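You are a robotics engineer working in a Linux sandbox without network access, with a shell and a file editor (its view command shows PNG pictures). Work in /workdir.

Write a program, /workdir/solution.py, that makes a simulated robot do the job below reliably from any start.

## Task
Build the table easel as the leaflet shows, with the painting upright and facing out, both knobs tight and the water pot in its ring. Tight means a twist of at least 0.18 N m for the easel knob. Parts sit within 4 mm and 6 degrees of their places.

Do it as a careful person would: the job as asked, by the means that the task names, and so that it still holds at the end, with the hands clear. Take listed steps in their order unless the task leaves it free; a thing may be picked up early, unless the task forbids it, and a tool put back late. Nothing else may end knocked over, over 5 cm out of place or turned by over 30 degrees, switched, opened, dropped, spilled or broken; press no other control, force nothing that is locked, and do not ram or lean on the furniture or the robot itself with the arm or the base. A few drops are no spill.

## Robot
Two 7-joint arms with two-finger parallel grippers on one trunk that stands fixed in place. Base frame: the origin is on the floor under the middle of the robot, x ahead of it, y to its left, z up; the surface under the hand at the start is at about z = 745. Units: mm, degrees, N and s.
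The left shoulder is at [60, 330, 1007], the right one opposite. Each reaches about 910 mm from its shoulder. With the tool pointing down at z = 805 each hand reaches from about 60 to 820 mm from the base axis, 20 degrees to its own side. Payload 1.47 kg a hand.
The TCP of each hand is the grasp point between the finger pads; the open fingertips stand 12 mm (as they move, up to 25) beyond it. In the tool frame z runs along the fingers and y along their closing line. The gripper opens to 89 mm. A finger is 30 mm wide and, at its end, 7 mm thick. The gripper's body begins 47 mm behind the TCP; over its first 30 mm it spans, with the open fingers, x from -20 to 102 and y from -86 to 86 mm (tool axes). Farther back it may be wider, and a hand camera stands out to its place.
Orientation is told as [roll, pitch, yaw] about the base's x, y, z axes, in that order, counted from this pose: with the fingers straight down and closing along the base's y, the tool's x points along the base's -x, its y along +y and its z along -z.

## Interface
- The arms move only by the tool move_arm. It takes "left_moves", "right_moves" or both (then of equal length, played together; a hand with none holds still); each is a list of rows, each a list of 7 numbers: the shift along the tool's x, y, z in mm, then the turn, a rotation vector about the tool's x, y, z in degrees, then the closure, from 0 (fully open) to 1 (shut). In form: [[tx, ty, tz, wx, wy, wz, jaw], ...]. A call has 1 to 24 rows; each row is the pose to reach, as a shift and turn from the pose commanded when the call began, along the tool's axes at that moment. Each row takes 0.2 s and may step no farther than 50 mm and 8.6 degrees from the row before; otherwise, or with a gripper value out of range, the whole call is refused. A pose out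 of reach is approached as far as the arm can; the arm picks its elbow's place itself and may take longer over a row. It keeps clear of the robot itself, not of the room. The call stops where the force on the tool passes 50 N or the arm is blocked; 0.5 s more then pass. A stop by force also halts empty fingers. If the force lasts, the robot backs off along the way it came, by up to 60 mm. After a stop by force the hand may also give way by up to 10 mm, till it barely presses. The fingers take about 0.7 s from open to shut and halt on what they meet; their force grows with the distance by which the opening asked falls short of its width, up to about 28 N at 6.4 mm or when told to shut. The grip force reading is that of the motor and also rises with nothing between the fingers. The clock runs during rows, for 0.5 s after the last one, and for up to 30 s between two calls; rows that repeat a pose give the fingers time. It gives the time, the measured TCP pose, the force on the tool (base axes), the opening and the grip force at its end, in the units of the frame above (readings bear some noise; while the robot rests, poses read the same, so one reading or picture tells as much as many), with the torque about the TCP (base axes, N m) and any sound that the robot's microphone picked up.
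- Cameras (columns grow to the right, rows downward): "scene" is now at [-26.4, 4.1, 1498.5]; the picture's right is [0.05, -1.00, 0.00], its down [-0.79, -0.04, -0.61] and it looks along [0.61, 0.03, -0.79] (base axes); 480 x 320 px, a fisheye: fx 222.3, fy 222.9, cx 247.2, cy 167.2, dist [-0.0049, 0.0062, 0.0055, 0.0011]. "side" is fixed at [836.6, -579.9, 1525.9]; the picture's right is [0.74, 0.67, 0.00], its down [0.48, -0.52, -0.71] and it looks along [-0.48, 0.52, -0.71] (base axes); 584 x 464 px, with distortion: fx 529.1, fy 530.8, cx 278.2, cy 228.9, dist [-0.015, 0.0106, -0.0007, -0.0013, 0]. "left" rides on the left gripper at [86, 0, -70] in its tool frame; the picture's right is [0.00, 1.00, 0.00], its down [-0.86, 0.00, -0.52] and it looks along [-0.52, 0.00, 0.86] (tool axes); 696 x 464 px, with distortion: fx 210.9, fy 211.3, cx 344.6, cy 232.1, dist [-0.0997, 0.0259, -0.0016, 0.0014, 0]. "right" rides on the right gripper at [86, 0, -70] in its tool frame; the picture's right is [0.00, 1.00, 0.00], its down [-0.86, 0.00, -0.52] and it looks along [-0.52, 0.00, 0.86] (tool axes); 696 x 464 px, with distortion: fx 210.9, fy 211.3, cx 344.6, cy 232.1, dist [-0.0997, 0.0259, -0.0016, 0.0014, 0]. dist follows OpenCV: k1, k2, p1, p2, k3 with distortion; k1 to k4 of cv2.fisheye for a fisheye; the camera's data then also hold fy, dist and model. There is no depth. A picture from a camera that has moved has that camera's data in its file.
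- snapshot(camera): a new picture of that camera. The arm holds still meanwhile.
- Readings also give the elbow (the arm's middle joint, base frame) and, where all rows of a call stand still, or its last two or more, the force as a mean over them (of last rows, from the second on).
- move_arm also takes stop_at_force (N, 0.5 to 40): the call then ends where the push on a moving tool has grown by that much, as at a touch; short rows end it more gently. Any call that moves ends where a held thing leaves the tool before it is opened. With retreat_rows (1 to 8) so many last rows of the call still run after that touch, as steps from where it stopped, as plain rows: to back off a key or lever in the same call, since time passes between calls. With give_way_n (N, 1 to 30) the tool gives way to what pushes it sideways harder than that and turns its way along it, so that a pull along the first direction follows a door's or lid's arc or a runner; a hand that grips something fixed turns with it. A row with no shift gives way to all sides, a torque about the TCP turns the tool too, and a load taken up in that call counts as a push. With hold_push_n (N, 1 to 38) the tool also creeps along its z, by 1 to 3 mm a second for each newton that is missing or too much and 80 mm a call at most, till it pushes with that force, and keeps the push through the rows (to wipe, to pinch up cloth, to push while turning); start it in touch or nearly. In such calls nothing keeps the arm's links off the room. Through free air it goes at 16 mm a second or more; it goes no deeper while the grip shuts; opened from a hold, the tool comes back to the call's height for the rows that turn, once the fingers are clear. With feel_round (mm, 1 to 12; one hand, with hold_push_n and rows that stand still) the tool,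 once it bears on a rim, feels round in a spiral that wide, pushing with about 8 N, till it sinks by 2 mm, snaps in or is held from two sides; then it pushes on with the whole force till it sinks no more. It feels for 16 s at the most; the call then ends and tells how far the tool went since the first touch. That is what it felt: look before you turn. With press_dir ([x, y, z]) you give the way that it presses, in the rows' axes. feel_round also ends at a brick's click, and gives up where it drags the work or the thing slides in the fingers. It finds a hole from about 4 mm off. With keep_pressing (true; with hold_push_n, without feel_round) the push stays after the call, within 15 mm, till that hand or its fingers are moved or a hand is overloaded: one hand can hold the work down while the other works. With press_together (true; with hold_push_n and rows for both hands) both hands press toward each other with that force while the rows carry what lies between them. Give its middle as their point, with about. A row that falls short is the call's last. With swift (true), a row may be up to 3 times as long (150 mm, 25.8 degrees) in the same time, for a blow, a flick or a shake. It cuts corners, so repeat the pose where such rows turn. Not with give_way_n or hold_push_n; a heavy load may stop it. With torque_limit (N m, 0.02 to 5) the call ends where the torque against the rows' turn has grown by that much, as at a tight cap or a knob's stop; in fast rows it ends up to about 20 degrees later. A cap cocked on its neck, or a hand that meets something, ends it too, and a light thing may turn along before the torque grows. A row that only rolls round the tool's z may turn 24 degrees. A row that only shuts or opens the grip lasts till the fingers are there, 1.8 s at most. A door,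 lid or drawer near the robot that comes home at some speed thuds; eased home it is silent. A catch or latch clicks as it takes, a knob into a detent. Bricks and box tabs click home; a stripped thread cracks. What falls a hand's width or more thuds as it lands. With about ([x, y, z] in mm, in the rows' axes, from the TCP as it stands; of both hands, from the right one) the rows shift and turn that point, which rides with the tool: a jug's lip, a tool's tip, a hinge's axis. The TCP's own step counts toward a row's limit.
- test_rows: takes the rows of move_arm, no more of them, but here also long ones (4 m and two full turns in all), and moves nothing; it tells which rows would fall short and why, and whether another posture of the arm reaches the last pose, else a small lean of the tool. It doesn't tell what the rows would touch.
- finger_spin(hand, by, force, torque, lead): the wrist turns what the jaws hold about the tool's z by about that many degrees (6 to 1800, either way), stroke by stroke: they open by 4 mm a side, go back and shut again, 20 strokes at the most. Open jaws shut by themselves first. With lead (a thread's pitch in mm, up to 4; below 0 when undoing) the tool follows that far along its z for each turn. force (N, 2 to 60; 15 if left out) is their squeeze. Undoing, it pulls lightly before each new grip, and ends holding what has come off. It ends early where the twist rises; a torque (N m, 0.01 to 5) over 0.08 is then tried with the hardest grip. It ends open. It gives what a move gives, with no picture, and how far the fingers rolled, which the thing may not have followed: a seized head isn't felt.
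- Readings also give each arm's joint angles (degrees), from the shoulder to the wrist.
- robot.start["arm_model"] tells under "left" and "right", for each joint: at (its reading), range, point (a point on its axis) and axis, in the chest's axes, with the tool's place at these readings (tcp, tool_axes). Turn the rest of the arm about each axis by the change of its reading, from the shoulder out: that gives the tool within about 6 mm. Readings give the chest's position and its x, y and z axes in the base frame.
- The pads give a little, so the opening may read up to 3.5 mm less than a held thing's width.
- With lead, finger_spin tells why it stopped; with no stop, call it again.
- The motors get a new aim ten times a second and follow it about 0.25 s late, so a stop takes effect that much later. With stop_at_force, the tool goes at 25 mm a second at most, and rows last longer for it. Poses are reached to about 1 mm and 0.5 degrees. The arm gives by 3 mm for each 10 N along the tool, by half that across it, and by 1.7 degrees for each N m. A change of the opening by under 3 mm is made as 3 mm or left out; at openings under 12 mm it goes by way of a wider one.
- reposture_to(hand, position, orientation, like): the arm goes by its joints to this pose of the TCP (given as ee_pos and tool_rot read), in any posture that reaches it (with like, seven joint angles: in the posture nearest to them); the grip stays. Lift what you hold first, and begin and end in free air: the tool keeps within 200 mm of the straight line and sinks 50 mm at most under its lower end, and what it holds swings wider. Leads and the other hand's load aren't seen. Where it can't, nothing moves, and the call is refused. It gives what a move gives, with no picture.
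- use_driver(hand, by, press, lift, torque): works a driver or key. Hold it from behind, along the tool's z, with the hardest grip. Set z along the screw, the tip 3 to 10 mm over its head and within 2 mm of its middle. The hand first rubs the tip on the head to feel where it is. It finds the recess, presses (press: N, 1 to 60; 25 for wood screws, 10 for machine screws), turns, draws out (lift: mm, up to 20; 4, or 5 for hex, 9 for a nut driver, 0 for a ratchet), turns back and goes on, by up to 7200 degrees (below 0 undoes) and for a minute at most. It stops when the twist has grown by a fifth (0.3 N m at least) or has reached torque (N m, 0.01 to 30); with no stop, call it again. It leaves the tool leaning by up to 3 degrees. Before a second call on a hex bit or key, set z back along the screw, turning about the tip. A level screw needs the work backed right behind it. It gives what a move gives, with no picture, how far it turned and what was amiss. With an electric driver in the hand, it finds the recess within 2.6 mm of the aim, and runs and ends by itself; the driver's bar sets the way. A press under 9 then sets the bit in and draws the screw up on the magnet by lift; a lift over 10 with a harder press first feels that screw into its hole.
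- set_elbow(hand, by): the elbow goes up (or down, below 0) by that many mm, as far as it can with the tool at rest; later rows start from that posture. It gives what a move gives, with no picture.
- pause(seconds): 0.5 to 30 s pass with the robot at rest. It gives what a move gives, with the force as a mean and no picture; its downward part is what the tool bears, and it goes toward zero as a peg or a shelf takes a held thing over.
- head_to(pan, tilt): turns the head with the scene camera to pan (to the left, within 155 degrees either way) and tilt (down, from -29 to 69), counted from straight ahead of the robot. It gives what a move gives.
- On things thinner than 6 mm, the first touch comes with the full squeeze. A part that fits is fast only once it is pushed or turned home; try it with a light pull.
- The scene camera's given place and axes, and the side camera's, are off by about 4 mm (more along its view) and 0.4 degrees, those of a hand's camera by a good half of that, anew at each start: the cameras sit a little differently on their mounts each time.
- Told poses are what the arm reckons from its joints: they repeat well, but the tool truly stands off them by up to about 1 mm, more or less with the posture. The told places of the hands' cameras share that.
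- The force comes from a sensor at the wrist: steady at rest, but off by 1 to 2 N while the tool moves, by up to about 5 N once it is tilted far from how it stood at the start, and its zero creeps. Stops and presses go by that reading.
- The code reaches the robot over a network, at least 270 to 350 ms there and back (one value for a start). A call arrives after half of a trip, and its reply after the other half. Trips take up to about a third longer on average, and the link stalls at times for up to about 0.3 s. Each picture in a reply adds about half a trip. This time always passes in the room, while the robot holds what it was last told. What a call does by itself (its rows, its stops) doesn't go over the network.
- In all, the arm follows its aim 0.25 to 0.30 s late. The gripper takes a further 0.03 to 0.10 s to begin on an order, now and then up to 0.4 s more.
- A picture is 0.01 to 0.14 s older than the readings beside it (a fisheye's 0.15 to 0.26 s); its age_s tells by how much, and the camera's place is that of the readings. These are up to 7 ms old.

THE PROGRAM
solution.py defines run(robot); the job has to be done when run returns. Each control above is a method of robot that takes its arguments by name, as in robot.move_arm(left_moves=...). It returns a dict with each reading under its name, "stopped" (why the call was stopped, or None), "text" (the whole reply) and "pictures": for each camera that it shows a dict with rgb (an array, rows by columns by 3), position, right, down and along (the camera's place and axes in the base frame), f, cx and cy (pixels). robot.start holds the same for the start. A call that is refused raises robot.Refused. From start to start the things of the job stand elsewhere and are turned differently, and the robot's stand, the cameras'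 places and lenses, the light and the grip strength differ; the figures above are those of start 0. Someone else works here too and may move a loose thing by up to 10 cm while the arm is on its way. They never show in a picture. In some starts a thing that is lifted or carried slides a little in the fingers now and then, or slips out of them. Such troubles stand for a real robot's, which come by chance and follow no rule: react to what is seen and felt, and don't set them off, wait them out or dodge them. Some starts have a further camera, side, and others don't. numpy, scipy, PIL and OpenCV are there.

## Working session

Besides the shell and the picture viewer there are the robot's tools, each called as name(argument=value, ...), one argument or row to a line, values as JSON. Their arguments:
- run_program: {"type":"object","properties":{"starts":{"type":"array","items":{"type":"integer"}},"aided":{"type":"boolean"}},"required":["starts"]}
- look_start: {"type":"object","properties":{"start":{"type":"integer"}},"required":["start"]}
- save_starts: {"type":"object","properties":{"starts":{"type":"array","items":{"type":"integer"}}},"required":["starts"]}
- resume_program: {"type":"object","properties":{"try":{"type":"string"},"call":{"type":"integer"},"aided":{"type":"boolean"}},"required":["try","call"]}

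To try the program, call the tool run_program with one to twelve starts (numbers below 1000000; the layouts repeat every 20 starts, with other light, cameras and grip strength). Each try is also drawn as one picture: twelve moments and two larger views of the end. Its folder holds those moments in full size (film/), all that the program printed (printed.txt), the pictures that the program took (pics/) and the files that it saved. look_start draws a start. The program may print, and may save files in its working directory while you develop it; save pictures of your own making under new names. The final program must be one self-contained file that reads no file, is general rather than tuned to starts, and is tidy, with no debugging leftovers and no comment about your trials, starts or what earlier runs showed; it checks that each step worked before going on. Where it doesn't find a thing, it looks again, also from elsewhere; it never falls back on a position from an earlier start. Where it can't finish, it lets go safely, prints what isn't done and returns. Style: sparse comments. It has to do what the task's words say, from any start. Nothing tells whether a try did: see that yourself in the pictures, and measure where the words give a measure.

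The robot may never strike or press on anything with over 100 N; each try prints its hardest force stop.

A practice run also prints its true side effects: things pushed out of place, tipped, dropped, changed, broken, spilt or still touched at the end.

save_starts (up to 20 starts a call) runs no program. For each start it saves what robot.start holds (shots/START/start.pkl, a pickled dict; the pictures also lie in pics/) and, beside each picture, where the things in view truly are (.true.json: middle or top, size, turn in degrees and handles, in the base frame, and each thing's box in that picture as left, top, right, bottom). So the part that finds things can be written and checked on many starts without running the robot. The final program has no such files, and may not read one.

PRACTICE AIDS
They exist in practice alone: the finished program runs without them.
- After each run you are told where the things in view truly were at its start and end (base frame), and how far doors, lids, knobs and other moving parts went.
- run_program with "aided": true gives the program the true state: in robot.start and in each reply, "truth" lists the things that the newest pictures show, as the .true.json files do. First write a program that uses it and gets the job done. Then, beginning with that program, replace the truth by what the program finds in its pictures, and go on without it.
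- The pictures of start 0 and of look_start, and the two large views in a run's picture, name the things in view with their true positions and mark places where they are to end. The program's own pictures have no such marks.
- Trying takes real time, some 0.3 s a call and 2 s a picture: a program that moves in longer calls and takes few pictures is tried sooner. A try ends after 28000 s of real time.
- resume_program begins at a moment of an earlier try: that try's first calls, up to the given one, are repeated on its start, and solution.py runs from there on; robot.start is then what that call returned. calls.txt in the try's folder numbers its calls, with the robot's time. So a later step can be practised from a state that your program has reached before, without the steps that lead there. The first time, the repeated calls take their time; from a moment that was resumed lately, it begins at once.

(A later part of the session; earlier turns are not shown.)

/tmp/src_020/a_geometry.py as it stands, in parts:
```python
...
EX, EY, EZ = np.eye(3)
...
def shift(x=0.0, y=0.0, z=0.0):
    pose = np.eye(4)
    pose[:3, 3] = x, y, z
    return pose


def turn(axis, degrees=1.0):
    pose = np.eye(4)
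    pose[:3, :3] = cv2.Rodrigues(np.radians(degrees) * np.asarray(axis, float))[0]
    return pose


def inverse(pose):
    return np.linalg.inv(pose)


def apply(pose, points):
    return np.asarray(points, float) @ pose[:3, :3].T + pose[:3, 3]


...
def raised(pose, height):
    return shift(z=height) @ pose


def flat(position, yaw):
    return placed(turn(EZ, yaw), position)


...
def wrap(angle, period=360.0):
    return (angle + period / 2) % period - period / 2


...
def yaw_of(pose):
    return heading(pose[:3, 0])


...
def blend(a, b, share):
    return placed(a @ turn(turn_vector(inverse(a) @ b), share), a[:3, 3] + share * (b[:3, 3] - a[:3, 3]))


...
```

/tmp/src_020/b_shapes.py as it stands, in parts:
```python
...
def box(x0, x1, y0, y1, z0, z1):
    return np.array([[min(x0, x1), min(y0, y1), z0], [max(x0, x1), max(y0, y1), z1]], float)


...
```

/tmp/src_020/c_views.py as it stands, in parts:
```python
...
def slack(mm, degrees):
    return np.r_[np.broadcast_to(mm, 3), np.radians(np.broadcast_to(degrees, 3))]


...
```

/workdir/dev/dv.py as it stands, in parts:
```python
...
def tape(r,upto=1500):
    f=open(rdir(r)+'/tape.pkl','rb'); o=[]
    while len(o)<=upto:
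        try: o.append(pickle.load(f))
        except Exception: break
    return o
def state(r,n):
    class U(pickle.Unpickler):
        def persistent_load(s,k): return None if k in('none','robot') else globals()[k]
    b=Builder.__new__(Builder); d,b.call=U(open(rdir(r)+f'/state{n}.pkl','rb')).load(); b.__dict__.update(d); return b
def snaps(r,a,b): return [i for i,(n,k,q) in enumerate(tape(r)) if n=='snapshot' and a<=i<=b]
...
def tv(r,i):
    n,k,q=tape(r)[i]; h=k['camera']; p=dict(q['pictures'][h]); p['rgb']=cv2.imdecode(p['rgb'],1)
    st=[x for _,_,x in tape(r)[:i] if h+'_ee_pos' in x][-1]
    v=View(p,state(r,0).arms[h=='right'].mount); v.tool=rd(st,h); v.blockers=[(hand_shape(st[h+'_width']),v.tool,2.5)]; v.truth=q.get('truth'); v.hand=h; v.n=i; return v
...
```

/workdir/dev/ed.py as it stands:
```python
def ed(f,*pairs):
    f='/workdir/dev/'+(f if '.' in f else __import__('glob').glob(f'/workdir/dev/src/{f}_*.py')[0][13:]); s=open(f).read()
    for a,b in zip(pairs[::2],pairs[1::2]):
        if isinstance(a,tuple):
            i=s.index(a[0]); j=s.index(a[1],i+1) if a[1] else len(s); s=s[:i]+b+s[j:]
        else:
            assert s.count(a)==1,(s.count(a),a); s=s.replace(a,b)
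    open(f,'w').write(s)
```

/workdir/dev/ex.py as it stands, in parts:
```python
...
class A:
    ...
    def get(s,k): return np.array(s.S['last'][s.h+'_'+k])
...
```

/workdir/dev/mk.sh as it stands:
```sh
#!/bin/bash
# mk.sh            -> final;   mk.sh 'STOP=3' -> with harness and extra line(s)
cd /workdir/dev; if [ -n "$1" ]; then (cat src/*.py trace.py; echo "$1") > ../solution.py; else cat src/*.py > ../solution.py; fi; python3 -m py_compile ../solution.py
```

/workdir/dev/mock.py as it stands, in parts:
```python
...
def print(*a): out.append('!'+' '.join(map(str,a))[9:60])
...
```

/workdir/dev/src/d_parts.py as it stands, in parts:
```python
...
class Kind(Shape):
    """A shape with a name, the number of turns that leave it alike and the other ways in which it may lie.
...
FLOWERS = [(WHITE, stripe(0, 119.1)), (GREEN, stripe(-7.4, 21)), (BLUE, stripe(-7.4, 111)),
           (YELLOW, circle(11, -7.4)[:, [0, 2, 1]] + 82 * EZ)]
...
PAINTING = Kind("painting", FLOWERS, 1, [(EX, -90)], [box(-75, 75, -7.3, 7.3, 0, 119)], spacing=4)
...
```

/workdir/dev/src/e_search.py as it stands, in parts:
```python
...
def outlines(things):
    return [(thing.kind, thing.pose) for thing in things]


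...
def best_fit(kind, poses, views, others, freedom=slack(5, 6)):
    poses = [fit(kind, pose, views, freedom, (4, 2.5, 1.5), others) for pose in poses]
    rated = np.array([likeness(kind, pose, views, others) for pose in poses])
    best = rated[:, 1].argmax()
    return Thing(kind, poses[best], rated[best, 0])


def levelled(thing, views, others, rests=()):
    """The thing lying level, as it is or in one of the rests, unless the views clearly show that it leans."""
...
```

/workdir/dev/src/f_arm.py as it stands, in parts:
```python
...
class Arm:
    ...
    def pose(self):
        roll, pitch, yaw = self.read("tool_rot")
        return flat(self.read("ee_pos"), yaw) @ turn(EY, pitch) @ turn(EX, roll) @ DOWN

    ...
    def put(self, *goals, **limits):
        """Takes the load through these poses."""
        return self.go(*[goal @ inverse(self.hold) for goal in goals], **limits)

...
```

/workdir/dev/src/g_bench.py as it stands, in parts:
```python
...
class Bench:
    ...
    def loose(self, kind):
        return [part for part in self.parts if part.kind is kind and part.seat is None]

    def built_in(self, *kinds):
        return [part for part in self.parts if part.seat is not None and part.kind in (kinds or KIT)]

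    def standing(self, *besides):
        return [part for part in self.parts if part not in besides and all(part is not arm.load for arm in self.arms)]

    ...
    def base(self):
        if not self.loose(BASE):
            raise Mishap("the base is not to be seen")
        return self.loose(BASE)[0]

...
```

```bash
cd /workdir; cat dev/t31.py; echo ------; cat dev/t32.py; echo -----; grep -n -A14 "^PAINTING\|^LEDGE" dev/src/d_parts.py | head -60
```

```text
from dv import *
import os,re
for f in sorted(glob.glob('/workdir/runs/02[23]*/state6.pkl'))+['/workdir/runs/024_start100/state6.pkl','/workdir/runs/024_start117/state6.pkl']:
    r=f.split('/')[-2].replace('start','')[1:]; tape.cache_clear(); b=state(r,6); S=snaps(r,state(r,5).call,b.call)
    V=[tv(r,i) for i in S[-4:]]; p=b.built_in(PAINTING)[0]; true=np.nan
    if V[-1].truth:
        E=[]
        for i in snaps(r,S[-2],S[-1]+60):
            T=tape(r)[i][2].get('truth') or []; bb=[t for t in T if t['name'].endswith('base')]; pp=[t for t in T if t['name'].endswith('painting')]
            if bb and pp: E.append(apply(inverse(flat(bb[0]['centre'],bb[0]['yaw'])),pp[0]['centre'])[0])
        true=np.mean(E)
    C=V[-2:]; P=best_fit(PAINTING,[p.pose],C,outlines(b.standing(p)),slack(1.5,1.5)).middle; o=[]
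    for th,fr in ((b.base,slack([5,5,.2],[.05,.05,3])),(b.base,slack([5,5,3],[.05,.05,3])),(b.built_in(LEDGE)[0],slack([3,3,3],[.05,.05,3]))):
        q=fit(th.kind,th.pose,C,fr,others=outlines(b.standing(th))); o.append(apply(inverse(q),P)[0])
    U=[fit(UPRIGHT,u.pose,C,slack([3,3,3],[.05,.05,3]),others=outlines(b.standing(u))) for u in b.built_in(UPRIGHT)]
    o.append((P-(U[0]+U[1])[:3,3]/2)@b.base.pose[:3,0])
    print(r,V[0].hand[0],'true %.1f'%true,np.round(np.array(o)-np.nan_to_num(true),1))
------
from dv import *
import os,re
A=[]
FR=[slack([5,5,.2],[.05,.05,3]),slack([5,5,3],[.05,.05,3]),slack([5,5,3],[.5,.5,3])]
for f in sorted(glob.glob('/workdir/runs/02[0123]*/state6.pkl')):
    r=f.split('/')[-2].replace('start','')[1:]; tape.cache_clear(); b=state(r,5); b6=state(r,6)
    L=[int(l.split()[0][1:]) for l in open(rdir(r)+'/log.txt') if '] BASE' in l]; L=[n for n in L if b.call<n<=b6.call]
    S=snaps(r,b.call,L[-2])[-2:]; V=[tv(r,i) for i in S]; p=b.loose(PAINTING)[0]
    for v in V: v.blockers.append((PAINTING,v.tool@inverse(GRASPS[PAINTING][0].pose),4))
    bb=[t for v in V for t in v.truth if t['name'].endswith('base')]
    if not bb: continue
    T=flat(bb[0]['centre'],bb[0]['yaw']); s=np.sign(V[-1].tool[:3,0]@T[:3,0]); o=[]
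    for fr in FR:
        q=fit(BASE,b.base.pose,V,fr,others=outlines(b.standing(b.base,p))); e=apply(inverse(T)@q,BASE.middle+[0,0,100]); o+=[s*e[0],e[2]-100]
    q=fit(LEDGE,b.built_in(LEDGE)[0].pose,V,FR[1],others=outlines(b.standing(b.base,p,*b.built_in(LEDGE)))); o.append(s*apply(inverse(T)@q,LEDGE.middle)[0])
    o.append(s*apply(inverse(T),b.base.middle)[0])
    pp=[t for t in V[-1].truth if t['name'].endswith('painting')][0]; o.append(apply(inverse(V[-1].tool),pp['centre'])[0])
    A.append(o); print(r,V[0].hand[0],'camy %.1f'%V[-1].tool[1,0],np.round(o,1))
A=np.array(A); print(A.mean(0),A.std(0))
-----
81:LEDGE = Kind("ledge", OAK, 1, ROLLED, pierced(box(-90, 90, -13, 18, 0, 24), *HOLES)
82-             + [box(-90, 90, -38, -13, 0, 12), box(-90, 90, -38, -31, 0, 20)])
83:PAINTING = Kind("painting", FLOWERS, 1, [(EX, -90)], [box(-75, 75, -7.3, 7.3, 0, 119)], spacing=4)
84-CLAMP = Kind("clamp bar", WALNUT, 1, ROLLED, pierced(box(-75, 75, -13, 13, 5, 35), *HOLES)
85-             + [box(-75, 75, -40, -13, 9, 18), box(-75, 75, -40, -35, 0, 18)])
86-RAIL = Kind("head rail", OAK, 2, [(EX, 90)], [box(-75, 75, -12, 12, 0, 10)],
87-            rims=[(s * SPAN, 0, 3.75, z, up) for s in SIDES for z, up in ((0, -1), (10, 1))])
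88-KNOB = Kind("knob", [(WALNUT, np.r_[circle(14.2, 12), circle(8, 24), circle(12, 3.8)]), (YELLOW, circle(6.5, -0.2, 12))],
89-            ROUND, [(EY, 90), (EY, 180)], cylinders=[(0, 0, 9, 0, 4), (0, 0, 14, 4, 19)],
90-            rims=[(0, 0, 3.8, 0, -1)], dome=6, spacing=2)
91-POT = Kind("water pot", [(BLUE, np.r_[circle(17.2, 20, 10), circle(15.5, 35.7, 10), circle(8, -0.2, 10)])],
92-           ROUND, [(EY, 90), (EY, 180)], cylinders=[(0, 0, 17, 0, 35.5)], rims=[(0, 0, 13.5, 35.5, 1)])
93-BOARD = Kind("board", PALE, 2, [], [box(-120, 120, -150, 150, 0, 8)], spacing=10)
94-LEAFLET = Obstacle([box(-228, 228, -5, 305, -200, 5)])
95-SLOT = Obstacle([box(-56, 56, s * 9, s * 17, 0, 18) for s in SIDES])
```

```bash
cd /workdir; ls runs/024_start113; tail -40 runs/024_start113/printed.txt | cut -c1-300; sed -n 1,80p dev/src/d_parts.py
```

```text
calls.txt
film
film.png
log.txt
pics
printed.txt
solution.py
state0.pkl
state1.pkl
state10.pkl
state2.pkl
state3.pkl
state4.pkl
state5.pkl
state6.pkl
state7.pkl
state8.pkl
state9.pkl
tape.pkl
136 the fingers missed the riser.
221 the painting is not seen on its seat.
555 The easel is built.
steps 11


# ---------------------------------------------------------------- the kit (origins on the underside, front is -y)

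class Kind(Shape):
    """A shape with a name, the number of turns that leave it alike and the other ways in which it may lie.

    paint is its colour throughout, or pairs of a colour and of points just outside its surface.
    """

    def __init__(self, name, paint, fold, tipped, *solids, **details):
        super().__init__(*solids, **details)
        self.name, self.paint, self.fold = name, paint, fold
        self.rests = [np.eye(4)] + [turn(axis, degrees) for axis, degrees in tipped]
        self.alike = [turn(EZ, 360 * i / fold) for i in range(fold)]
        self.cells = lattice(self.hull, 3 * self.spacing)

    def period(self, pose):
        """The turn about the vertical that leaves it alike, lying so."""
        return 360 / self.fold if abs(pose[2, 2]) > 0.7 else 360

    def painted(self, eye):
        if isinstance(self.paint, int):
            return [(self.paint, self.cells)]
        return [(colour, points[~self.hides(points, eye)]) for colour, points in self.paint]


class Obstacle(Shape):
    """Boxes to keep clear of."""

    def __init__(self, boxes):
        self.hull = self.opaque = np.array(boxes)
        self.bounds, self.cylinders = np.array([self.hull[:, 0].min(0), self.hull[:, 1].max(0)]), ()


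class Thing:
    """Something on the table. Once it is built in, seat is its pose on the base."""

    def __init__(self, kind, pose, merit=0.0, fallen=False):
        self.kind, self.pose, self.merit, self.fallen = kind, pose, merit, fallen
        self.seat, self.tries, self.failed_grasps = None, 0, []

    @property
    def middle(self):
        return apply(self.pose, self.kind.middle)


def circle(radius, z, count=8):
    return np.array([apply(turn(EZ, 360 * i / count), [radius, 0, z]) for i in range(count)])


def stripe(y, z):
    return np.linspace([-60, y, z], [60, y, z], 9)


TABLE, SPAN, SOCKET_Y, RING_Y = 745.0, 55.0, 14.0, -61.0
SIDES, ROUND, SMALL = (-1, 1), 24, 40
HOLES = [square(s * SPAN, 0, 16.5) for s in SIDES]
FLOWERS = [(WHITE, stripe(0, 119.1)), (GREEN, stripe(-7.4, 21)), (BLUE, stripe(-7.4, 111)),
           (YELLOW, circle(11, -7.4)[:, [0, 2, 1]] + 82 * EZ)]
ROLLED = [(EX, 90), (EX, -90), (EX, 180)]

BASE = Kind("base", OAK, 1, [],
            [piece for s in SIDES for piece in pierced(box(s * 39, s * 71, -89, 89, 0, 28),
                                                       square(s * SPAN, SOCKET_Y, 15.6, 6))]
            + [box(-39, 39, -89, 89, 0, 6), box(-39, 39, 54, 84, 0, 22), box(-39, 39, -86, -36, 0, 18)],
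            rims=[(0, RING_Y, 18, 18.5, 1)], spacing=4)
UPRIGHT = Kind("upright",
               [(OAK, np.concatenate([circle(7.7, z, 4) for z in (80, 120, 160, 200, 208)] + [circle(4.3, 218.2)])),
                (STEEL, np.concatenate([circle(3.1, z, 6) for z in (221, 227, 233)]))], 4,
               [(EY, 90), (EY, 82), (EY, 98)],
               [square(0, 0, 15, 0, 210), square(0, 0, 10, 217.9, 218)], [(0, 0, 2.9, 218, 237)],
               fillers=[square(0, 0, 12.5, 210, 214), square(0, 0, 10, 214, 218)])
STUD = Shape([square(0, 0, 15, 203, 210)], [(0, 0, 2.9, 218, 236.8)], fillers=UPRIGHT.opaque, spacing=1.5)
HOLDER, IN_RACK = Obstacle([box(-56, 56, -17.5, 17.5, 0, 25)]), 35 * np.outer(SIDES, EX)
RACK = Kind("pair of uprights", [(colour, np.concatenate(points + IN_RACK[:, None])) for colour, points in UPRIGHT.paint],
            2, [], np.concatenate(UPRIGHT.boxes + IN_RACK[:, None, None]),
            [(x, 0, 2.9, 218, 237) for x, _, _ in IN_RACK],
            fillers=[*HOLDER.hull, *np.concatenate(UPRIGHT.opaque + IN_RACK[:, None, None])])
RISER = Kind("riser", WALNUT, 4, [(EY, 90)], pierced(square(0, 0, 32, 0, 22), square(0, 0, 16.5)), spacing=2)
```

```bash
cd /workdir/dev; cat > t34.py <<'E'
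from dv import *
import os,re
A=[]
KS=[Kind("painting", FLOWERS, 1, [(EX, -90)], [box(-w, w, -t, t, 0, h)], spacing=4) for w,t,h in ((75,7.3,119),(74.3,7.3,119),(75,7.3,120),(75,7,120),(74.3,7,120))]
for f in sorted(glob.glob('/workdir/runs/02[23]*/state6.pkl')):
    r=f.split('/')[-2].replace('start','')[1:]; tape.cache_clear(); b5=state(r,5); b=state(r,6); S=snaps(r,b5.call,b.call)
    V=[tv(r,i) for i in S[-2:]]; p=b.built_in(PAINTING)[0]
    if not V[-1].truth: continue
    E=[]
    for i in snaps(r,S[-2],S[-1]+60):
        T=tape(r)[i][2].get('truth') or []; bb=[t for t in T if t['name'].endswith('base')]; pp=[t for t in T if t['name'].endswith('painting')]
        if bb and pp: E.append(apply(inverse(flat(bb[0]['centre'],bb[0]['yaw'])),pp[0]['centre'])[0]); last=pp[0]
    true=np.mean(E[:2]); s=np.sign(V[-1].tool[:3,0]@b.base.pose[:3,0]); o=[]
    for K in KS:
        P=best_fit(K,[p.pose],V,outlines(b.standing(p)),slack(1.5,1.5)).middle
        o.append(s*(apply(inverse(b.base.pose),P)[0]-true))
    W=[tv(r,i) for i in S[:3]]; q=b5.loose(PAINTING)[0]
    pp=[t for t in W[-1].truth if t['name'].endswith('painting')][0]; TP=flat(pp['centre'],pp['yaw'])@shift(*-PAINTING.middle)
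    if abs(wrap(yaw_of(TP)-yaw_of(q.pose)))>90: TP=TP@turn(EZ,180)
    s=np.sign(W[-1].tool[:3,0]@TP[:3,0])
    for K in KS:
        P=best_fit(K,[TP],W,outlines(b5.standing(q)),slack(3,3)); P=levelled(P,W,outlines(b5.standing(q))).middle
        o.append(s*(apply(inverse(TP),P)[0]))
    A.append(o); print(r,V[0].hand[0],'true %.1f'%true,np.round(o,1),pp['centre'],pp.get('size'))
A=np.array(A); print(np.median(A,0),A.std(0))
E
timeout 550 python3 t34.py
```

```text
22_61 r true -0.0 [-0.5 -0.1 -0.5 -0.4  0.   0.2  0.6  0.2  0.1  0.5] [492.0, -262.0, 813.0] [150.0, 15.0, 120.0]
22_65 r true -0.2 [-0.5 -0.2 -0.5 -0.7 -0.2 -0.4  0.2 -0.4 -0.3  0.3] [629.0, -306.0, 813.0] [150.0, 15.0, 120.0]
22_66 r true -2.3 [-1.7 -1.5 -1.7 -1.6 -1.3  1.   1.2  0.9  0.7  0.8] [570.0, -260.0, 813.0] [150.0, 15.0, 120.0]
22_72 r true 0.3 [-0.3 -0.  -0.3 -0.1  0.3  1.9  2.3  1.9  1.6  1.3] [620.0, -160.0, 813.0] [150.0, 15.0, 120.0]
22_73 r true -2.5 [-2.2 -1.7 -2.2 -2.1 -1.5 -1.1 -0.6 -1.1 -1.1 -0.5] [560.0, -166.0, 813.0] [150.0, 15.0, 120.0]
22_74 r true -0.6 [-1.4 -0.8 -1.4 -1.3 -0.8 -0.4  0.1 -0.4 -0.5 -0.2] [570.0, -210.0, 813.0] [150.0, 15.0, 120.0]
22_75 r true 0.4 [-0.6 -0.2 -0.6 -0.5 -0.1 -1.5 -0.8 -1.5 -1.5 -0.8] [570.0, -260.0, 813.0] [150.0, 15.0, 120.0]
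22_78 r true -1.4 [-1.1 -0.6 -1.1 -1.3 -0.6 -0.9 -0.4 -0.9 -0.9 -0.4] [522.0, -255.0, 813.0] [150.0, 15.0, 120.0]
23_80 r true -2.4 [-2.4 -1.9 -2.4 -2.4 -1.8 -1.1 -0.9 -0.8 -1.4 -1. ] [520.0, -260.0, 813.0] [150.0, 15.0, 120.0]
23_82 r true 0.1 [-0.4  0.  -0.4 -0.3  0.1  0.3  0.8  0.3  0.3  0.9] [570.0, -260.0, 813.0] [150.0, 15.0, 120.0]
23_83 r true -2.7 [-1.1 -0.5 -1.1 -1.  -0.5 -1.5 -0.9 -1.5 -1.4 -0.8] [626.0, -205.0, 813.0] [150.0, 15.0, 120.0]
23_87 r true 0.1 [-1.1 -0.5 -1.1 -1.  -0.4  0.6  0.7  0.6  0.5  0.7] [670.0, -260.0, 813.0] [150.0, 15.0, 120.0]
23_88 r true 1.9 [-2.  -1.6 -2.2 -2.1 -1.5 -0.6 -0.1 -0.6 -0.6 -0.2] [570.0, -310.0, 813.0] [150.0, 15.0, 120.0]
23_90 r true -2.0 [-0.9 -0.6 -0.9 -0.8 -0.2 -0.3  0.1 -0.4 -0.5 -0.3] [520.0, -160.0, 813.0] [150.0, 15.0, 120.0]
23_96 r true -0.7 [-0.8 -0.5 -0.9 -1.2 -0.6 -1.1 -0.6 -1.1 -1.1 -0.5] [570.0, -310.0, 813.0] [150.0, 15.0, 120.0]
23_99 r true 3.1 [-2.2 -1.9 -2.2 -2.1 -1.7 -0.8 -0.2 -0.8 -0.8 -0.2] [520.0, -210.0, 813.0] [150.0, 15.0, 120.0]
[-1.07 -0.55 -1.07 -1.12 -0.57 -0.54 -0.03 -0.55 -0.55 -0.23] [0.69 0.66 0.7  0.69 0.66 0.91 0.85 0.89 0.84 0.67]
```

```bash
cd /workdir/dev; python3 - <<'E'
from ed import ed
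ed('d','[box(-75, 75, -7.3, 7.3, 0, 119)]','[box(-74, 74, -7.3, 7.3, 0, 119)]')
ed('i','''        arm.put(raised(on_lip, 17))
''','''        arm.put(raised(on_lip, 17))
        arm.aim = blend(arm.aim, arm.pose, 0.7)
''','(2.7 if part.kind','(2.5 if part.kind')
E
cat src/a_geometry.py src/b_shapes.py
```

```text
"""Builds the table easel: looks with the hand cameras, fits the parts by sight and by feel."""
import collections
import contextlib
import functools
import itertools

import cv2
import numpy as np
from scipy.optimize import least_squares
from scipy.spatial import KDTree
from scipy.spatial.transform import Rotation

HANDS = ("left", "right")
EX, EY, EZ = np.eye(3)


# ---------------------------------------------------------------- geometry (4 x 4 poses, mm, degrees)

def shift(x=0.0, y=0.0, z=0.0):
    pose = np.eye(4)
    pose[:3, 3] = x, y, z
    return pose


def turn(axis, degrees=1.0):
    pose = np.eye(4)
    pose[:3, :3] = cv2.Rodrigues(np.radians(degrees) * np.asarray(axis, float))[0]
    return pose


def inverse(pose):
    return np.linalg.inv(pose)


def apply(pose, points):
    return np.asarray(points, float) @ pose[:3, :3].T + pose[:3, 3]


def placed(pose, position):
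    pose = pose.copy()
    pose[:3, 3] = position
    return pose


def raised(pose, height):
    return shift(z=height) @ pose


def flat(position, yaw):
    return placed(turn(EZ, yaw), position)


def dot(a, b):
    return np.einsum("...i,...i", a, b)


def length(vectors):
    return np.sqrt(dot(vectors, vectors))


def unit(vectors):
    return vectors / np.maximum(length(vectors), 1e-9)[..., None]


def across(vectors, axes):
    """The directions that the vectors have square to the axes."""
    return unit(vectors - dot(vectors, axes)[..., None] * axes)


def wrap(angle, period=360.0):
    return (angle + period / 2) % period - period / 2


def heading(vector):
    return np.degrees(np.arctan2(vector[1], vector[0]))


def yaw_of(pose):
    return heading(pose[:3, 0])


def tilt_of(pose):
    return np.degrees(np.arccos(np.clip(pose[2, 2], -1, 1)))


def turn_vector(pose):
    return Rotation.from_matrix(pose[:3, :3]).as_rotvec(degrees=True)


def distance(a, b):
    return length(a[:3, 3] - b[:3, 3])


def angle_between(a, b):
    return length(turn_vector(inverse(a) @ b))


def blend(a, b, share):
    return placed(a @ turn(turn_vector(inverse(a) @ b), share), a[:3, 3] + share * (b[:3, 3] - a[:3, 3]))


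def twist(step):
    return placed(turn(step[3:], np.degrees(1.0)), step[:3])


def untwist(pose):
    return np.r_[pose[:3, 3], np.radians(turn_vector(pose))]


def aligning(a, b):
    """The least turn that takes direction a to direction b."""
    axis = np.cross(a, b)
    return turn(unit(axis), np.degrees(np.arctan2(length(axis), np.dot(a, b))))


def about(point, rotation):
    return shift(*point) @ rotation @ shift(*-np.asarray(point, float))


DOWN = turn(EY, 180)


def tool_pose(position, yaw, pitch=0.0):
    return flat(position, yaw) @ turn(EY, pitch) @ DOWN


def lean_and_yaw(tool):
    lean = aligning(-EZ, tool[:3, 2])
    return np.r_[turn_vector(lean), yaw_of(inverse(lean) @ tool @ DOWN)]


# ---------------------------------------------------------------- shapes

def box(x0, x1, y0, y1, z0, z1):
    return np.array([[min(x0, x1), min(y0, y1), z0], [max(x0, x1), max(y0, y1), z1]], float)


def pierced(solid, *holes):
    """The boxes that are left of a box when the holes are cut out."""
    pieces = [solid]
    for hole in holes:
        rest = []
        for piece in pieces:
            if (piece[0] >= hole[1]).any() or (piece[1] <= hole[0]).any():
                rest.append(piece)
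                continue
            piece = piece.copy()
            for axis, side in itertools.product((2, 1, 0), (0, 1)):
                if piece[0, axis] < hole[side, axis] < piece[1, axis]:
                    rest.append(piece.copy())
                    rest[-1][1 - side, axis] = piece[side, axis] = hole[side, axis]
        pieces = rest
    return pieces


def square(x, y, size, z0=-99.0, z1=999.0):
    return box(x - size / 2, x + size / 2, y - size / 2, y + size / 2, z0, z1)


def inside(boxes, points):
    return ((points[:, None] > boxes[:, 0]) & (points[:, None] < boxes[:, 1])).all(2).any(1)


def crossing(boxes, points, eye):
    """Which of the sight lines from the points to the eye pass through a box."""
    ray = eye - points
    ray = np.where(np.abs(ray) < 1e-9, 1e-9, ray)
    near, far = 0, 1
    for axis in range(3):
        a, b = ((boxes[:, side, axis, None] - points[:, axis]) / ray[:, axis] for side in (0, 1))
        near, far = np.maximum(near, np.minimum(a, b)), np.minimum(far, np.maximum(a, b))
    return (near < far).any(0)


def lattice(boxes, step):
    """The middles of cells, about a step wide, that fill the boxes."""
    cells = []
    for low, high in boxes:
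        counts = np.maximum(np.round((high - low) / step), 1).astype(int)
        cells.append(low + (np.indices(counts).reshape(3, -1).T + 0.5) / counts * (high - low))
    return np.concatenate(cells)


def gap_to(boxes, points):
    """How far each point lies outside the nearest of the boxes."""
    centres, halves = boxes.mean(1).T[..., None], np.ptp(boxes, axis=1).T[..., None] / 2
    beyond = np.abs(points.T[:, None] - centres) - halves
    return (np.sqrt((np.maximum(beyond, 0) ** 2).sum(0)) + np.minimum(beyond.max(0), 0)).min(0)


class Shape:
    """Boxes, upright cylinders (x, y, radius, z0, z1) and flat rims (x, y, radius, z, facing up or down).

    The last cylinder may end in a dome of the given height. Fillers are boxes that show no edges.
    """

    def __init__(self, boxes=(), cylinders=(), rims=(), dome=0.0, fillers=(), spacing=3.0):
        self.boxes = np.array(boxes, float).reshape(-1, 2, 3)
        self.opaque = np.array(list(boxes) + list(fillers), float).reshape(-1, 2, 3)
        self.cylinders, self.dome, self.spacing = cylinders, dome, spacing
        self.hull = np.array(list(self.opaque) + [square(x, y, 2 * r, a, b) for x, y, r, a, b in cylinders])
        self.hull[-1, 1, 2] += dome
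        self.bounds = np.array([self.hull[:, 0].min(0), self.hull[:, 1].max(0)])
        self.middle, self.radius = self.bounds.mean(0), length(np.ptp(self.bounds, axis=0)) / 2
        rims = list(rims) + [(x, y, r, z, up) for x, y, r, a, b in cylinders for z, up in ((a, -1), (b, 1))]
        rims = rims[:-1] if dome else rims
        edges = [self.box_edges(axis) for axis in range(3) if len(self.boxes)] + [self.rim(*rim) for rim in rims]
        self.points, self.tangents, self.outward = (np.concatenate(part) for part in zip(*edges))

    def lowest(self, pose):
        """The height of the lowest point."""
        corners = [corner for piece in self.opaque for corner in itertools.product(*piece.T)]
        lowest = apply(pose, np.r_[self.points, np.reshape(corners, (-1, 3))])[:, 2].min()
        if self.dome and pose[2, 2] < 0:
            x, y, radius, _, z = self.cylinders[-1]
            lowest = min(lowest, apply(pose, [x, y, z])[2] - length(pose[2, :3] * [radius, radius, self.dome]))
        return lowest

    def box_edges(self, axis):
        u, v = (axis + 1) % 3, (axis + 2) % 3
        quarters = np.zeros((4, 3))
        quarters[:, [u, v]] = list(itertools.product((-1, 1), repeat=2))
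        cuts = np.unique(self.boxes[:, :, axis])
        points, outward = [], []
        for line in sorted({(b[i, u], b[j, v]) for b in self.boxes for i in (0, 1) for j in (0, 1)}):
            probes = np.zeros((len(cuts) - 1, 3))
            probes[:, [u, v]], probes[:, axis] = line, (cuts[1:] + cuts[:-1]) / 2
            filled = np.array([inside(self.boxes, probes + 0.01 * q) for q in quarters]).T
            for pattern, run in itertools.groupby(range(len(probes)), lambda i: tuple(filled[i])):
                run = list(run)
                start, end = cuts[run[0]], cuts[run[-1] + 1]
                if sum(pattern) % 2 and end - start > 3:
                    count = max(1, round((end - start) / self.spacing) - 1)
                    for along in np.linspace(start, end, count + 2)[1:-1]:
                        points.append(np.where(np.arange(3) == axis, along, probes[0]))
                        outward.append(-quarters[list(pattern)].sum(0))
        points = np.reshape(points, (-1, 3))
        return points, np.tile(np.eye(3)[axis], (len(points), 1)), np.reshape(outward, (-1, 3))

    def rim(self, x, y, radius, z, up):
        angles = np.linspace(0, 2 * np.pi, max(12, int(2 * np.pi * radius / self.spacing)), endpoint=False)
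        radial = np.c_[np.cos(angles), np.sin(angles), 0 * angles]
        return [x, y, z] + radius * radial, np.cross(EZ, radial), radial + up * EZ

    def hides(self, points, eye, margin=0.0):
        hidden = crossing(self.opaque + [[-margin], [margin]], points, eye)
        ray = eye - points
        ray[np.abs(ray) < 1e-9] = 1e-9
        for x, y, radius, z0, z1 in self.cylinders:
            offset = points[:, :2] - [x, y]
            a, b = (ray[:, :2] ** 2).sum(1), (ray[:, :2] * offset).sum(1)
            root = np.sqrt(np.maximum(b * b - a * ((offset ** 2).sum(1) - (radius + margin) ** 2), 0))
            ends = np.sort((np.array([[z0 - margin], [z1 + margin]]) - points[:, 2]) / ray[:, 2], axis=0)
            near, far = np.maximum((-b - root) / a, ends[0]), np.minimum((-b + root) / a, ends[1])
            hidden |= (near < far) & (far > 0) & (near < 1)
        return hidden

    def outline(self, eye):
        """Points and tangents of the edges that show from the eye."""
        parts = [(self.points, self.tangents, self.outward)]
        for x, y, radius, z0, z1 in self.cylinders:
            toward = (eye - [x, y, 0]) * [1, 1, 0]
            cosine = radius / max(length(toward), 1e-6)
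            if cosine < 0.9:
                heights = np.linspace(z0, z1, max(3, round((z1 - z0) / self.spacing) + 1))[1:-1]
                for side in (-1, 1):
                    radial = cosine * unit(toward) + side * np.sqrt(1 - cosine ** 2) * np.cross(EZ, unit(toward))
                    points = [x, y, 0] + radius * radial + heights[:, None] * EZ
                    parts.append((points, 0 * points + EZ, 0 * points + radial))
        if self.dome:
            parts.append(self.dome_outline(eye))
        points, tangents, outward = (np.concatenate(part) for part in zip(*parts))
        shown = ~self.hides(points + 0.05 * outward, eye)
        return points[shown], tangents[shown]

    def dome_outline(self, eye):
        x, y, radius, _, z = self.cylinders[-1]
        scale = np.array([radius, radius, self.dome])
        toward = (eye - [x, y, z]) / scale
        depth = min(1 / length(toward), 0.9)
        circle, tangents, _ = self.rim(0, 0, radius, 0, 0)
        facing = aligning(EZ, unit(toward))
        radial = apply(facing, circle / radius * np.sqrt(1 - depth ** 2) + depth * EZ)
        upper = radial[:, 2] > 0
        return ([x, y, z] + radial * scale)[upper], unit(apply(facing, tangents) * scale)[upper], radial[upper]
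```

```bash
cd /workdir/dev; (timeout 500 python3 mock3.py 'range(0,40)' 2>&1 | tail -45 | cut -c1-200); ./mk.sh 'STOP=99; MAXT=2400; MAXR=4000'
```

```text
9 water pot 1 [385.  -5. 762.] ok ['l9/14*', 'l0/0*', 'r1/25'] 5s
/workdir/dev/src/f_arm.py:114: UserWarning: Gimbal lock detected. Setting third angle to zero since it is not possible to uniquely determine all angles.
  self.call(self.robot.move_arm, **{self.hand + "_moves": rows.tolist()}, **limits)
16 riser 1 [539.  -3. 761.] ok ['l12/30*', 'l1/0*', 'r5/0'] 8s
```

run_program(
  starts=[115,116,118,119,131,133,126,120],
)

```text
start 115: the program ran to its end; ended at 1077 s after 535 calls; force stops 0; side effects: none; picture: runs/028_start115/film.png
truly, at the start (base frame, mm): easel base middle [492.0, -13.0, 759.0], turned 73.0 degrees; easel upright middle [578.0, 308.0, 872.0], turned -96.0 degrees; riser block middle [487.0, 342.0, 764.0], turned -176.0 degrees; easel upright middle [571.0, 239.0, 872.0], turned -96.0 degrees; riser block middle [532.0, 165.0, 764.0], turned 28.0 degrees; canvas ledge middle [418.0, 254.0, 765.0], turned -96.0 degrees; flower painting middle [570.0, -260.0, 813.0], turned -90.0 degrees; clamp bar middle [481.0, -260.0, 773.0], turned -90.0 degrees; head rail middle [337.0, 263.0, 766.0], turned -96.0 degrees; blue water pot middle [333.0, -197.0, 771.0], turned -36.0 degrees; easel knob middle [375.0, -423.0, 757.0], turned -113.0 degrees; easel knob middle [460.0, -404.0, 757.0], turned 60.0 degrees; easel fittings board middle [460.0, -260.0, 758.0], turned -90.0 degrees; easel parts board middle [456.0, 251.0, 761.0], turned -96.0 degrees
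truly, at the end (base frame, mm): easel base middle [491.0, -13.0, 759.0], turned 73.0 degrees; easel upright middle [494.0, 44.0, 870.0], turned 162.0 degrees; riser block middle [494.0, 44.0, 784.0], turned 72.0 degrees; easel upright middle [462.0, -61.0, 870.0], turned 73.0 degrees; riser block middle [462.0, -61.0, 784.0], turned -17.0 degrees; canvas ledge middle [488.0, -12.0, 807.0], turned 73.0 degrees; flower painting middle [500.0, -16.0, 867.0], turned 73.0 degrees; clamp bar middle [491.0, -13.0, 937.0], turned 73.0 degrees; head rail middle [477.0, -10.0, 972.0], turned 74.0 degrees; blue water pot middle [550.0, -31.0, 769.0], turned -29.0 degrees; easel knob middle [494.0, 44.0, 989.0], turned 47.0 degrees; easel knob middle [461.0, -61.0, 989.0], turned -106.0 degrees
394 the fingers missed the knob.
534 The easel is built.
steps 11

start 116: the program ran to its end; ended at 1099 s after 559 calls; force stops 0; side effects: none; picture: runs/028_start116/film.png
truly, at the start (base frame, mm): easel base middle [460.0, -89.0, 759.0], turned -92.0 degrees; easel upright middle [575.0, 240.0, 872.0], turned -90.0 degrees; riser block middle [528.0, 334.0, 756.0], turned 38.0 degrees; easel upright middle [575.0, 170.0, 872.0], turned -90.0 degrees; riser block middle [484.0, 108.0, 764.0], turned -5.0 degrees; canvas ledge middle [422.0, 170.0, 765.0], turned -90.0 degrees; flower painting middle [570.0, -310.0, 813.0], turned -90.0 degrees; clamp bar middle [481.0, -310.0, 773.0], turned -90.0 degrees; head rail middle [340.0, 170.0, 766.0], turned -90.0 degrees; blue water pot middle [326.0, -237.0, 771.0], turned 24.0 degrees; easel knob middle [644.0, -346.0, 757.0], turned -143.0 degrees; easel knob middle [460.0, -451.0, 759.0], turned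 -159.0 degrees; easel parts board middle [460.0, 170.0, 761.0], turned -90.0 degrees; easel leaflet middle [773.0, -57.0, 878.0], turned -87.0 degrees; easel fittings board middle [460.0, -310.0, 758.0], turned -90.0 degrees
truly, at the end (base frame, mm): easel base middle [460.0, -89.0, 759.0], turned -92.0 degrees; easel upright middle [476.0, -34.0, 870.0], turned 87.0 degrees; riser block middle [476.0, -34.0, 784.0], turned 88.0 degrees; easel upright middle [472.0, -144.0, 870.0], turned 87.0 degrees; riser block middle [471.0, -144.0, 784.0], turned 87.0 degrees; canvas ledge middle [464.0, -89.0, 807.0], turned -92.0 degrees; flower painting middle [450.0, -89.0, 867.0], turned -92.0 degrees; clamp bar middle [461.0, -88.0, 937.0], turned -92.0 degrees; head rail middle [474.0, -89.0, 972.0], turned -92.0 degrees; blue water pot middle [398.0, -86.0, 769.0], turned -109.0 degrees; easel knob middle [472.0, -144.0, 989.0], turned -71.0 degrees; easel knob middle [477.0, -34.0, 989.0], turned 70.0 degrees; easel fittings board middle [460.0, -310.0, 758.0], turned -90.0 degrees
222 the clamp bar slipped out of the fingers.
558 The easel is built.
steps 11

start 118: the program ran to its end; ended at 1008 s after 498 calls; force stops 0; side effects: none; picture: runs/028_start118/film.png
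truly, at the start (base frame, mm): easel base middle [423.0, 39.0, 759.0], turned -87.0 degrees; easel upright middle [495.0, 362.0, 872.0], turned -83.0 degrees; riser block middle [417.0, 395.0, 764.0], turned -6.0 degrees; easel upright middle [503.0, 292.0, 872.0], turned -83.0 degrees; riser block middle [519.0, 222.0, 764.0], turned 176.0 degrees; canvas ledge middle [351.0, 274.0, 765.0], turned -83.0 degrees; flower painting middle [522.0, -255.0, 813.0], turned -99.0 degrees; clamp bar middle [434.0, -241.0, 773.0], turned -99.0 degrees; head rail middle [270.0, 265.0, 766.0], turned -83.0 degrees; blue water pot middle [377.0, -168.0, 771.0], turned -75.0 degrees; easel knob middle [263.0, -244.0, 765.0], turned 68.0 degrees; easel knob middle [256.0, -302.0, 765.0], turned 41.0 degrees; easel parts board middle [389.0, 279.0, 761.0], turned -83.0 degrees; easel fittings board middle [413.0, -238.0, 758.0], turned -99.0 degrees; easel leaflet middle [733.0, 13.0, 878.0], turned -90.0 degrees
truly, at the end (base frame, mm): easel base middle [423.0, 39.0, 759.0], turned -87.0 degrees; easel upright middle [435.0, 95.0, 870.0], turned -177.0 degrees; riser block middle [434.0, 95.0, 784.0], turned -87.0 degrees; easel upright middle [441.0, -15.0, 870.0], turned 93.0 degrees; riser block middle [441.0, -15.0, 784.0], turned -177.0 degrees; canvas ledge middle [428.0, 39.0, 807.0], turned -87.0 degrees; flower painting middle [414.0, 38.0, 867.0], turned -87.0 degrees; clamp bar middle [425.0, 39.0, 937.0], turned -87.0 degrees; head rail middle [439.0, 40.0, 972.0], turned -86.0 degrees; blue water pot middle [363.0, 36.0, 769.0], turned -39.0 degrees; easel knob middle [442.0, -15.0, 989.0], turned 71.0 degrees; easel knob middle [436.0, 94.0, 989.0], turned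 77.0 degrees; yellow t-shirt middle [555.0, -536.0, 773.0], its own corners (two of the hem, then the upper outer ends) [[492.0, -518.0, 747.0], [521.0, -605.0, 747.0], [551.0, -632.0, 746.0], [511.0, -454.0, 746.0]], the middle of its top edge [655.0, -557.0, 747.0], 20% lying open; easel parts board middle [389.0, 279.0, 761.0], turned -83.0 degrees
495 The easel is built.
steps 11

start 119: the program ran to its end; ended at 1177 s after 578 calls; force stops 0; side effects: none; picture: runs/028_start119/film.png
truly, at the start (base frame, mm): easel base middle [407.0, 51.0, 759.0], turned 89.0 degrees; easel upright middle [525.0, 340.0, 872.0], turned -90.0 degrees; riser block middle [516.0, 431.0, 756.0], turned 101.0 degrees; easel upright middle [525.0, 270.0, 872.0], turned -90.0 degrees; riser block middle [527.0, 194.0, 764.0], turned 86.0 degrees; canvas ledge middle [363.0, 367.0, 765.0], turned 104.0 degrees; flower painting middle [520.0, -210.0, 813.0], turned -90.0 degrees; clamp bar middle [426.0, -274.0, 772.0], turned -98.0 degrees; head rail middle [290.0, 270.0, 766.0], turned -90.0 degrees; blue water pot middle [305.0, -161.0, 771.0], turned -68.0 degrees; easel knob middle [274.0, -372.0, 757.0], turned -73.0 degrees; easel knob middle [581.0, -238.0, 757.0], turned -55.0 degrees; easel parts board middle [410.0, 270.0, 761.0], turned -90.0 degrees; easel fittings board middle [410.0, -210.0, 758.0], turned -90.0 degrees; easel leaflet middle [754.0, 91.0, 878.0], turned -83.0 degrees
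truly, at the end (base frame, mm): easel base middle [407.0, 52.0, 759.0], turned 89.0 degrees; easel upright middle [394.0, 107.0, 870.0], turned 89.0 degrees; riser block middle [394.0, 107.0, 784.0], turned -1.0 degrees; easel upright middle [392.0, -3.0, 870.0], turned 89.0 degrees; riser block middle [392.0, -3.0, 784.0], turned 90.0 degrees; canvas ledge middle [403.0, 51.0, 807.0], turned 89.0 degrees; flower painting middle [417.0, 52.0, 867.0], turned 89.0 degrees; clamp bar middle [407.0, 51.0, 937.0], turned 89.0 degrees; head rail middle [392.0, 51.0, 972.0], turned -91.0 degrees; blue water pot middle [469.0, 50.0, 769.0], turned -50.0 degrees; easel knob middle [394.0, 106.0, 989.0], turned -97.0 degrees; easel knob middle [392.0, -3.0, 989.0], turned -134.0 degrees; yellow t-shirt middle [555.0, -536.0, 773.0], its own corners (two of the hem, then the upper outer ends) [[492.0, -518.0, 747.0], [521.0, -605.0, 747.0], [551.0, -632.0, 746.0], [511.0, -454.0, 746.0]], the middle of its top edge [655.0, -557.0, 747.0], 20% lying open; easel parts board middle [410.0, 270.0, 761.0], turned -90.0 degrees
576 The easel is built.
steps 11

start 131: the program ran to its end; ended at 1028 s after 518 calls; force stops 0; side effects: none; picture: runs/028_start131/film.png
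truly, at the start (base frame, mm): easel base middle [452.0, 68.0, 759.0], turned -86.0 degrees; easel upright middle [571.0, 403.0, 872.0], turned -89.0 degrees; riser block middle [463.0, 385.0, 764.0], turned 124.0 degrees; easel upright middle [573.0, 333.0, 872.0], turned -89.0 degrees; riser block middle [503.0, 311.0, 764.0], turned -89.0 degrees; canvas ledge middle [465.0, 470.0, 763.0], turned 13.0 degrees; flower painting middle [570.0, -160.0, 813.0], turned -90.0 degrees; clamp bar middle [465.0, -213.0, 772.0], turned 5.0 degrees; head rail middle [338.0, 327.0, 766.0], turned -89.0 degrees; blue water pot middle [408.0, -105.0, 771.0], turned -95.0 degrees; easel knob middle [435.0, -316.0, 757.0], turned -41.0 degrees; easel knob middle [609.0, -235.0, 765.0], turned 127.0 degrees; easel fittings board middle [460.0, -160.0, 758.0], turned -90.0 degrees; easel parts board middle [458.0, 330.0, 761.0], turned -89.0 degrees; easel leaflet middle [761.0, 169.0, 878.0], turned -79.0 degrees
truly, at the end (base frame, mm): easel base middle [452.0, 68.0, 759.0], turned -86.0 degrees; easel upright middle [463.0, 124.0, 870.0], turned -87.0 degrees; riser block middle [462.0, 124.0, 784.0], turned 5.0 degrees; easel upright middle [471.0, 14.0, 870.0], turned -87.0 degrees; riser block middle [470.0, 14.0, 784.0], turned -86.0 degrees; canvas ledge middle [456.0, 69.0, 807.0], turned -86.0 degrees; flower painting middle [443.0, 67.0, 867.0], turned -86.0 degrees; clamp bar middle [454.0, 69.0, 937.0], turned -86.0 degrees; head rail middle [467.0, 69.0, 972.0], turned -86.0 degrees; blue water pot middle [391.0, 65.0, 769.0], turned 68.0 degrees; easel knob middle [464.0, 124.0, 989.0], turned -49.0 degrees; easel knob middle [471.0, 14.0, 989.0], turned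 98.0 degrees; easel parts board middle [458.0, 330.0, 761.0], turned -89.0 degrees
57 the upright slipped out of the fingers.
515 The easel is built.
steps 11

start 133: the program ran to its end; ended at 982 s after 500 calls; force stops 0; side effects: none; picture: runs/028_start133/film.png
truly, at the start (base frame, mm): easel base middle [494.0, 87.0, 759.0], turned -102.0 degrees; easel upright middle [545.0, 449.0, 872.0], turned -79.0 degrees; riser block middle [367.0, 480.0, 761.0], turned -150.0 degrees; easel upright middle [558.0, 381.0, 872.0], turned -79.0 degrees; riser block middle [518.0, 313.0, 764.0], turned 63.0 degrees; canvas ledge middle [408.0, 350.0, 765.0], turned -79.0 degrees; flower painting middle [560.0, -166.0, 813.0], turned -89.0 degrees; clamp bar middle [440.0, -256.0, 770.0], turned -127.0 degrees; head rail middle [328.0, 334.0, 766.0], turned -79.0 degrees; blue water pot middle [364.0, -101.0, 771.0], turned -89.0 degrees; easel knob middle [640.0, -187.0, 757.0], turned 43.0 degrees; easel knob middle [331.0, -258.0, 765.0], turned -75.0 degrees; easel fittings board middle [450.0, -169.0, 758.0], turned -89.0 degrees; easel parts board middle [446.0, 358.0, 761.0], turned -79.0 degrees; easel leaflet middle [780.0, 165.0, 878.0], turned -101.0 degrees
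truly, at the end (base frame, mm): easel base middle [495.0, 87.0, 759.0], turned -102.0 degrees; easel upright middle [520.0, 138.0, 870.0], turned 77.0 degrees; riser block middle [519.0, 139.0, 784.0], turned 168.0 degrees; easel upright middle [497.0, 31.0, 870.0], turned -102.0 degrees; riser block middle [497.0, 31.0, 784.0], turned -11.0 degrees; canvas ledge middle [498.0, 86.0, 807.0], turned -102.0 degrees; flower painting middle [487.0, 90.0, 867.0], turned -102.0 degrees; clamp bar middle [495.0, 87.0, 937.0], turned -102.0 degrees; head rail middle [509.0, 85.0, 972.0], turned -101.0 degrees; blue water pot middle [435.0, 99.0, 769.0], turned 101.0 degrees; easel knob middle [498.0, 31.0, 989.0], turned -8.0 degrees; easel knob middle [520.0, 138.0, 989.0], turned 31.0 degrees; easel parts board middle [446.0, 358.0, 761.0], turned -79.0 degrees
497 The easel is built.
steps 11

start 126: the program ran to its end; ended at 1043 s after 544 calls; force stops 0; side effects: none; picture: runs/028_start126/film.png
truly, at the start (base frame, mm): easel base middle [464.0, 4.0, 759.0], turned -88.0 degrees; easel upright middle [567.0, 297.0, 872.0], turned -93.0 degrees; riser block middle [550.0, 355.0, 762.0], turned 85.0 degrees; easel upright middle [564.0, 227.0, 872.0], turned -93.0 degrees; riser block middle [541.0, 154.0, 764.0], turned 118.0 degrees; canvas ledge middle [411.0, 235.0, 765.0], turned -93.0 degrees; flower painting middle [570.0, -260.0, 813.0], turned -90.0 degrees; clamp bar middle [471.0, -291.0, 773.0], turned -89.0 degrees; head rail middle [329.0, 239.0, 766.0], turned -93.0 degrees; blue water pot middle [370.0, -228.0, 771.0], turned 105.0 degrees; easel knob middle [297.0, -283.0, 759.0], turned -88.0 degrees; easel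 knob middle [445.0, -402.0, 757.0], turned -77.0 degrees; easel parts board middle [449.0, 233.0, 761.0], turned -93.0 degrees; easel fittings board middle [460.0, -260.0, 758.0], turned -90.0 degrees; easel leaflet middle [794.0, 77.0, 878.0], turned -108.0 degrees
truly, at the end (base frame, mm): easel base middle [464.0, 4.0, 759.0], turned -88.0 degrees; easel upright middle [477.0, 60.0, 870.0], turned -90.0 degrees; riser block middle [476.0, 60.0, 784.0], turned -88.0 degrees; easel upright middle [480.0, -50.0, 870.0], turned 90.0 degrees; riser block middle [480.0, -51.0, 784.0], turned 92.0 degrees; canvas ledge middle [468.0, 4.0, 807.0], turned -88.0 degrees; flower painting middle [455.0, 4.0, 867.0], turned -88.0 degrees; clamp bar middle [465.0, 4.0, 937.0], turned -88.0 degrees; head rail middle [478.0, 5.0, 972.0], turned 92.0 degrees; blue water pot middle [404.0, 3.0, 769.0], turned -25.0 degrees; easel knob middle [480.0, -50.0, 989.0], turned -26.0 degrees; easel knob middle [477.0, 59.0, 989.0], turned -86.0 degrees
386 the fingers missed the knob.
542 The easel is built.
steps 11

start 120: the program ran to its end; ended at 1110 s after 557 calls; force stops 0; side effects: none; picture: runs/028_start120/film.png
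truly, at the start (base frame, mm): easel base middle [444.0, -14.0, 759.0], turned 176.0 degrees; easel upright middle [525.0, 290.0, 872.0], turned -90.0 degrees; riser block middle [524.0, 339.0, 764.0], turned -116.0 degrees; easel upright middle [525.0, 220.0, 872.0], turned -90.0 degrees; riser block middle [500.0, 145.0, 764.0], turned -39.0 degrees; canvas ledge middle [408.0, 277.0, 765.0], turned -180.0 degrees; flower painting middle [520.0, -260.0, 813.0], turned -90.0 degrees; clamp bar middle [403.0, -378.0, 767.0], turned 86.0 degrees; head rail middle [290.0, 221.0, 766.0], turned -90.0 degrees; blue water pot middle [367.0, -207.0, 771.0], turned 101.0 degrees; easel knob middle [489.0, -377.0, 765.0], turned -10.0 degrees; easel knob middle [272.0, -422.0, 757.0], turned -166.0 degrees; easel fittings board middle [410.0, -260.0, 758.0], turned -90.0 degrees; easel parts board middle [410.0, 221.0, 761.0], turned -90.0 degrees; easel leaflet middle [706.0, -83.0, 878.0], turned -82.0 degrees
truly, at the end (base frame, mm): easel base middle [444.0, -12.0, 759.0], turned 173.0 degrees; easel upright middle [497.0, -32.0, 870.0], turned -8.0 degrees; riser block middle [498.0, -32.0, 784.0], turned 173.0 degrees; easel upright middle [388.0, -19.0, 870.0], turned -7.0 degrees; riser block middle [388.0, -19.0, 784.0], turned 83.0 degrees; canvas ledge middle [444.0, -15.0, 807.0], turned 173.0 degrees; flower painting middle [446.0, -3.0, 867.0], turned 173.0 degrees; clamp bar middle [445.0, -12.0, 937.0], turned 173.0 degrees; head rail middle [442.0, -27.0, 972.0], turned -7.0 degrees; blue water pot middle [452.0, 48.0, 769.0], turned -144.0 degrees; easel knob middle [388.0, -19.0, 989.0], turned -98.0 degrees; easel knob middle [498.0, -32.0,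 989.0], turned 172.0 degrees; yellow t-shirt middle [555.0, -586.0, 773.0], its own corners (two of the hem, then the upper outer ends) [[492.0, -568.0, 747.0], [521.0, -655.0, 747.0], [551.0, -682.0, 746.0], [511.0, -504.0, 746.0]], the middle of its top edge [655.0, -607.0, 747.0], 20% lying open; easel fittings board middle [410.0, -260.0, 758.0], turned -90.0 degrees
524 the water pot slipped out of the fingers.
554 The easel is built.
steps 11
```

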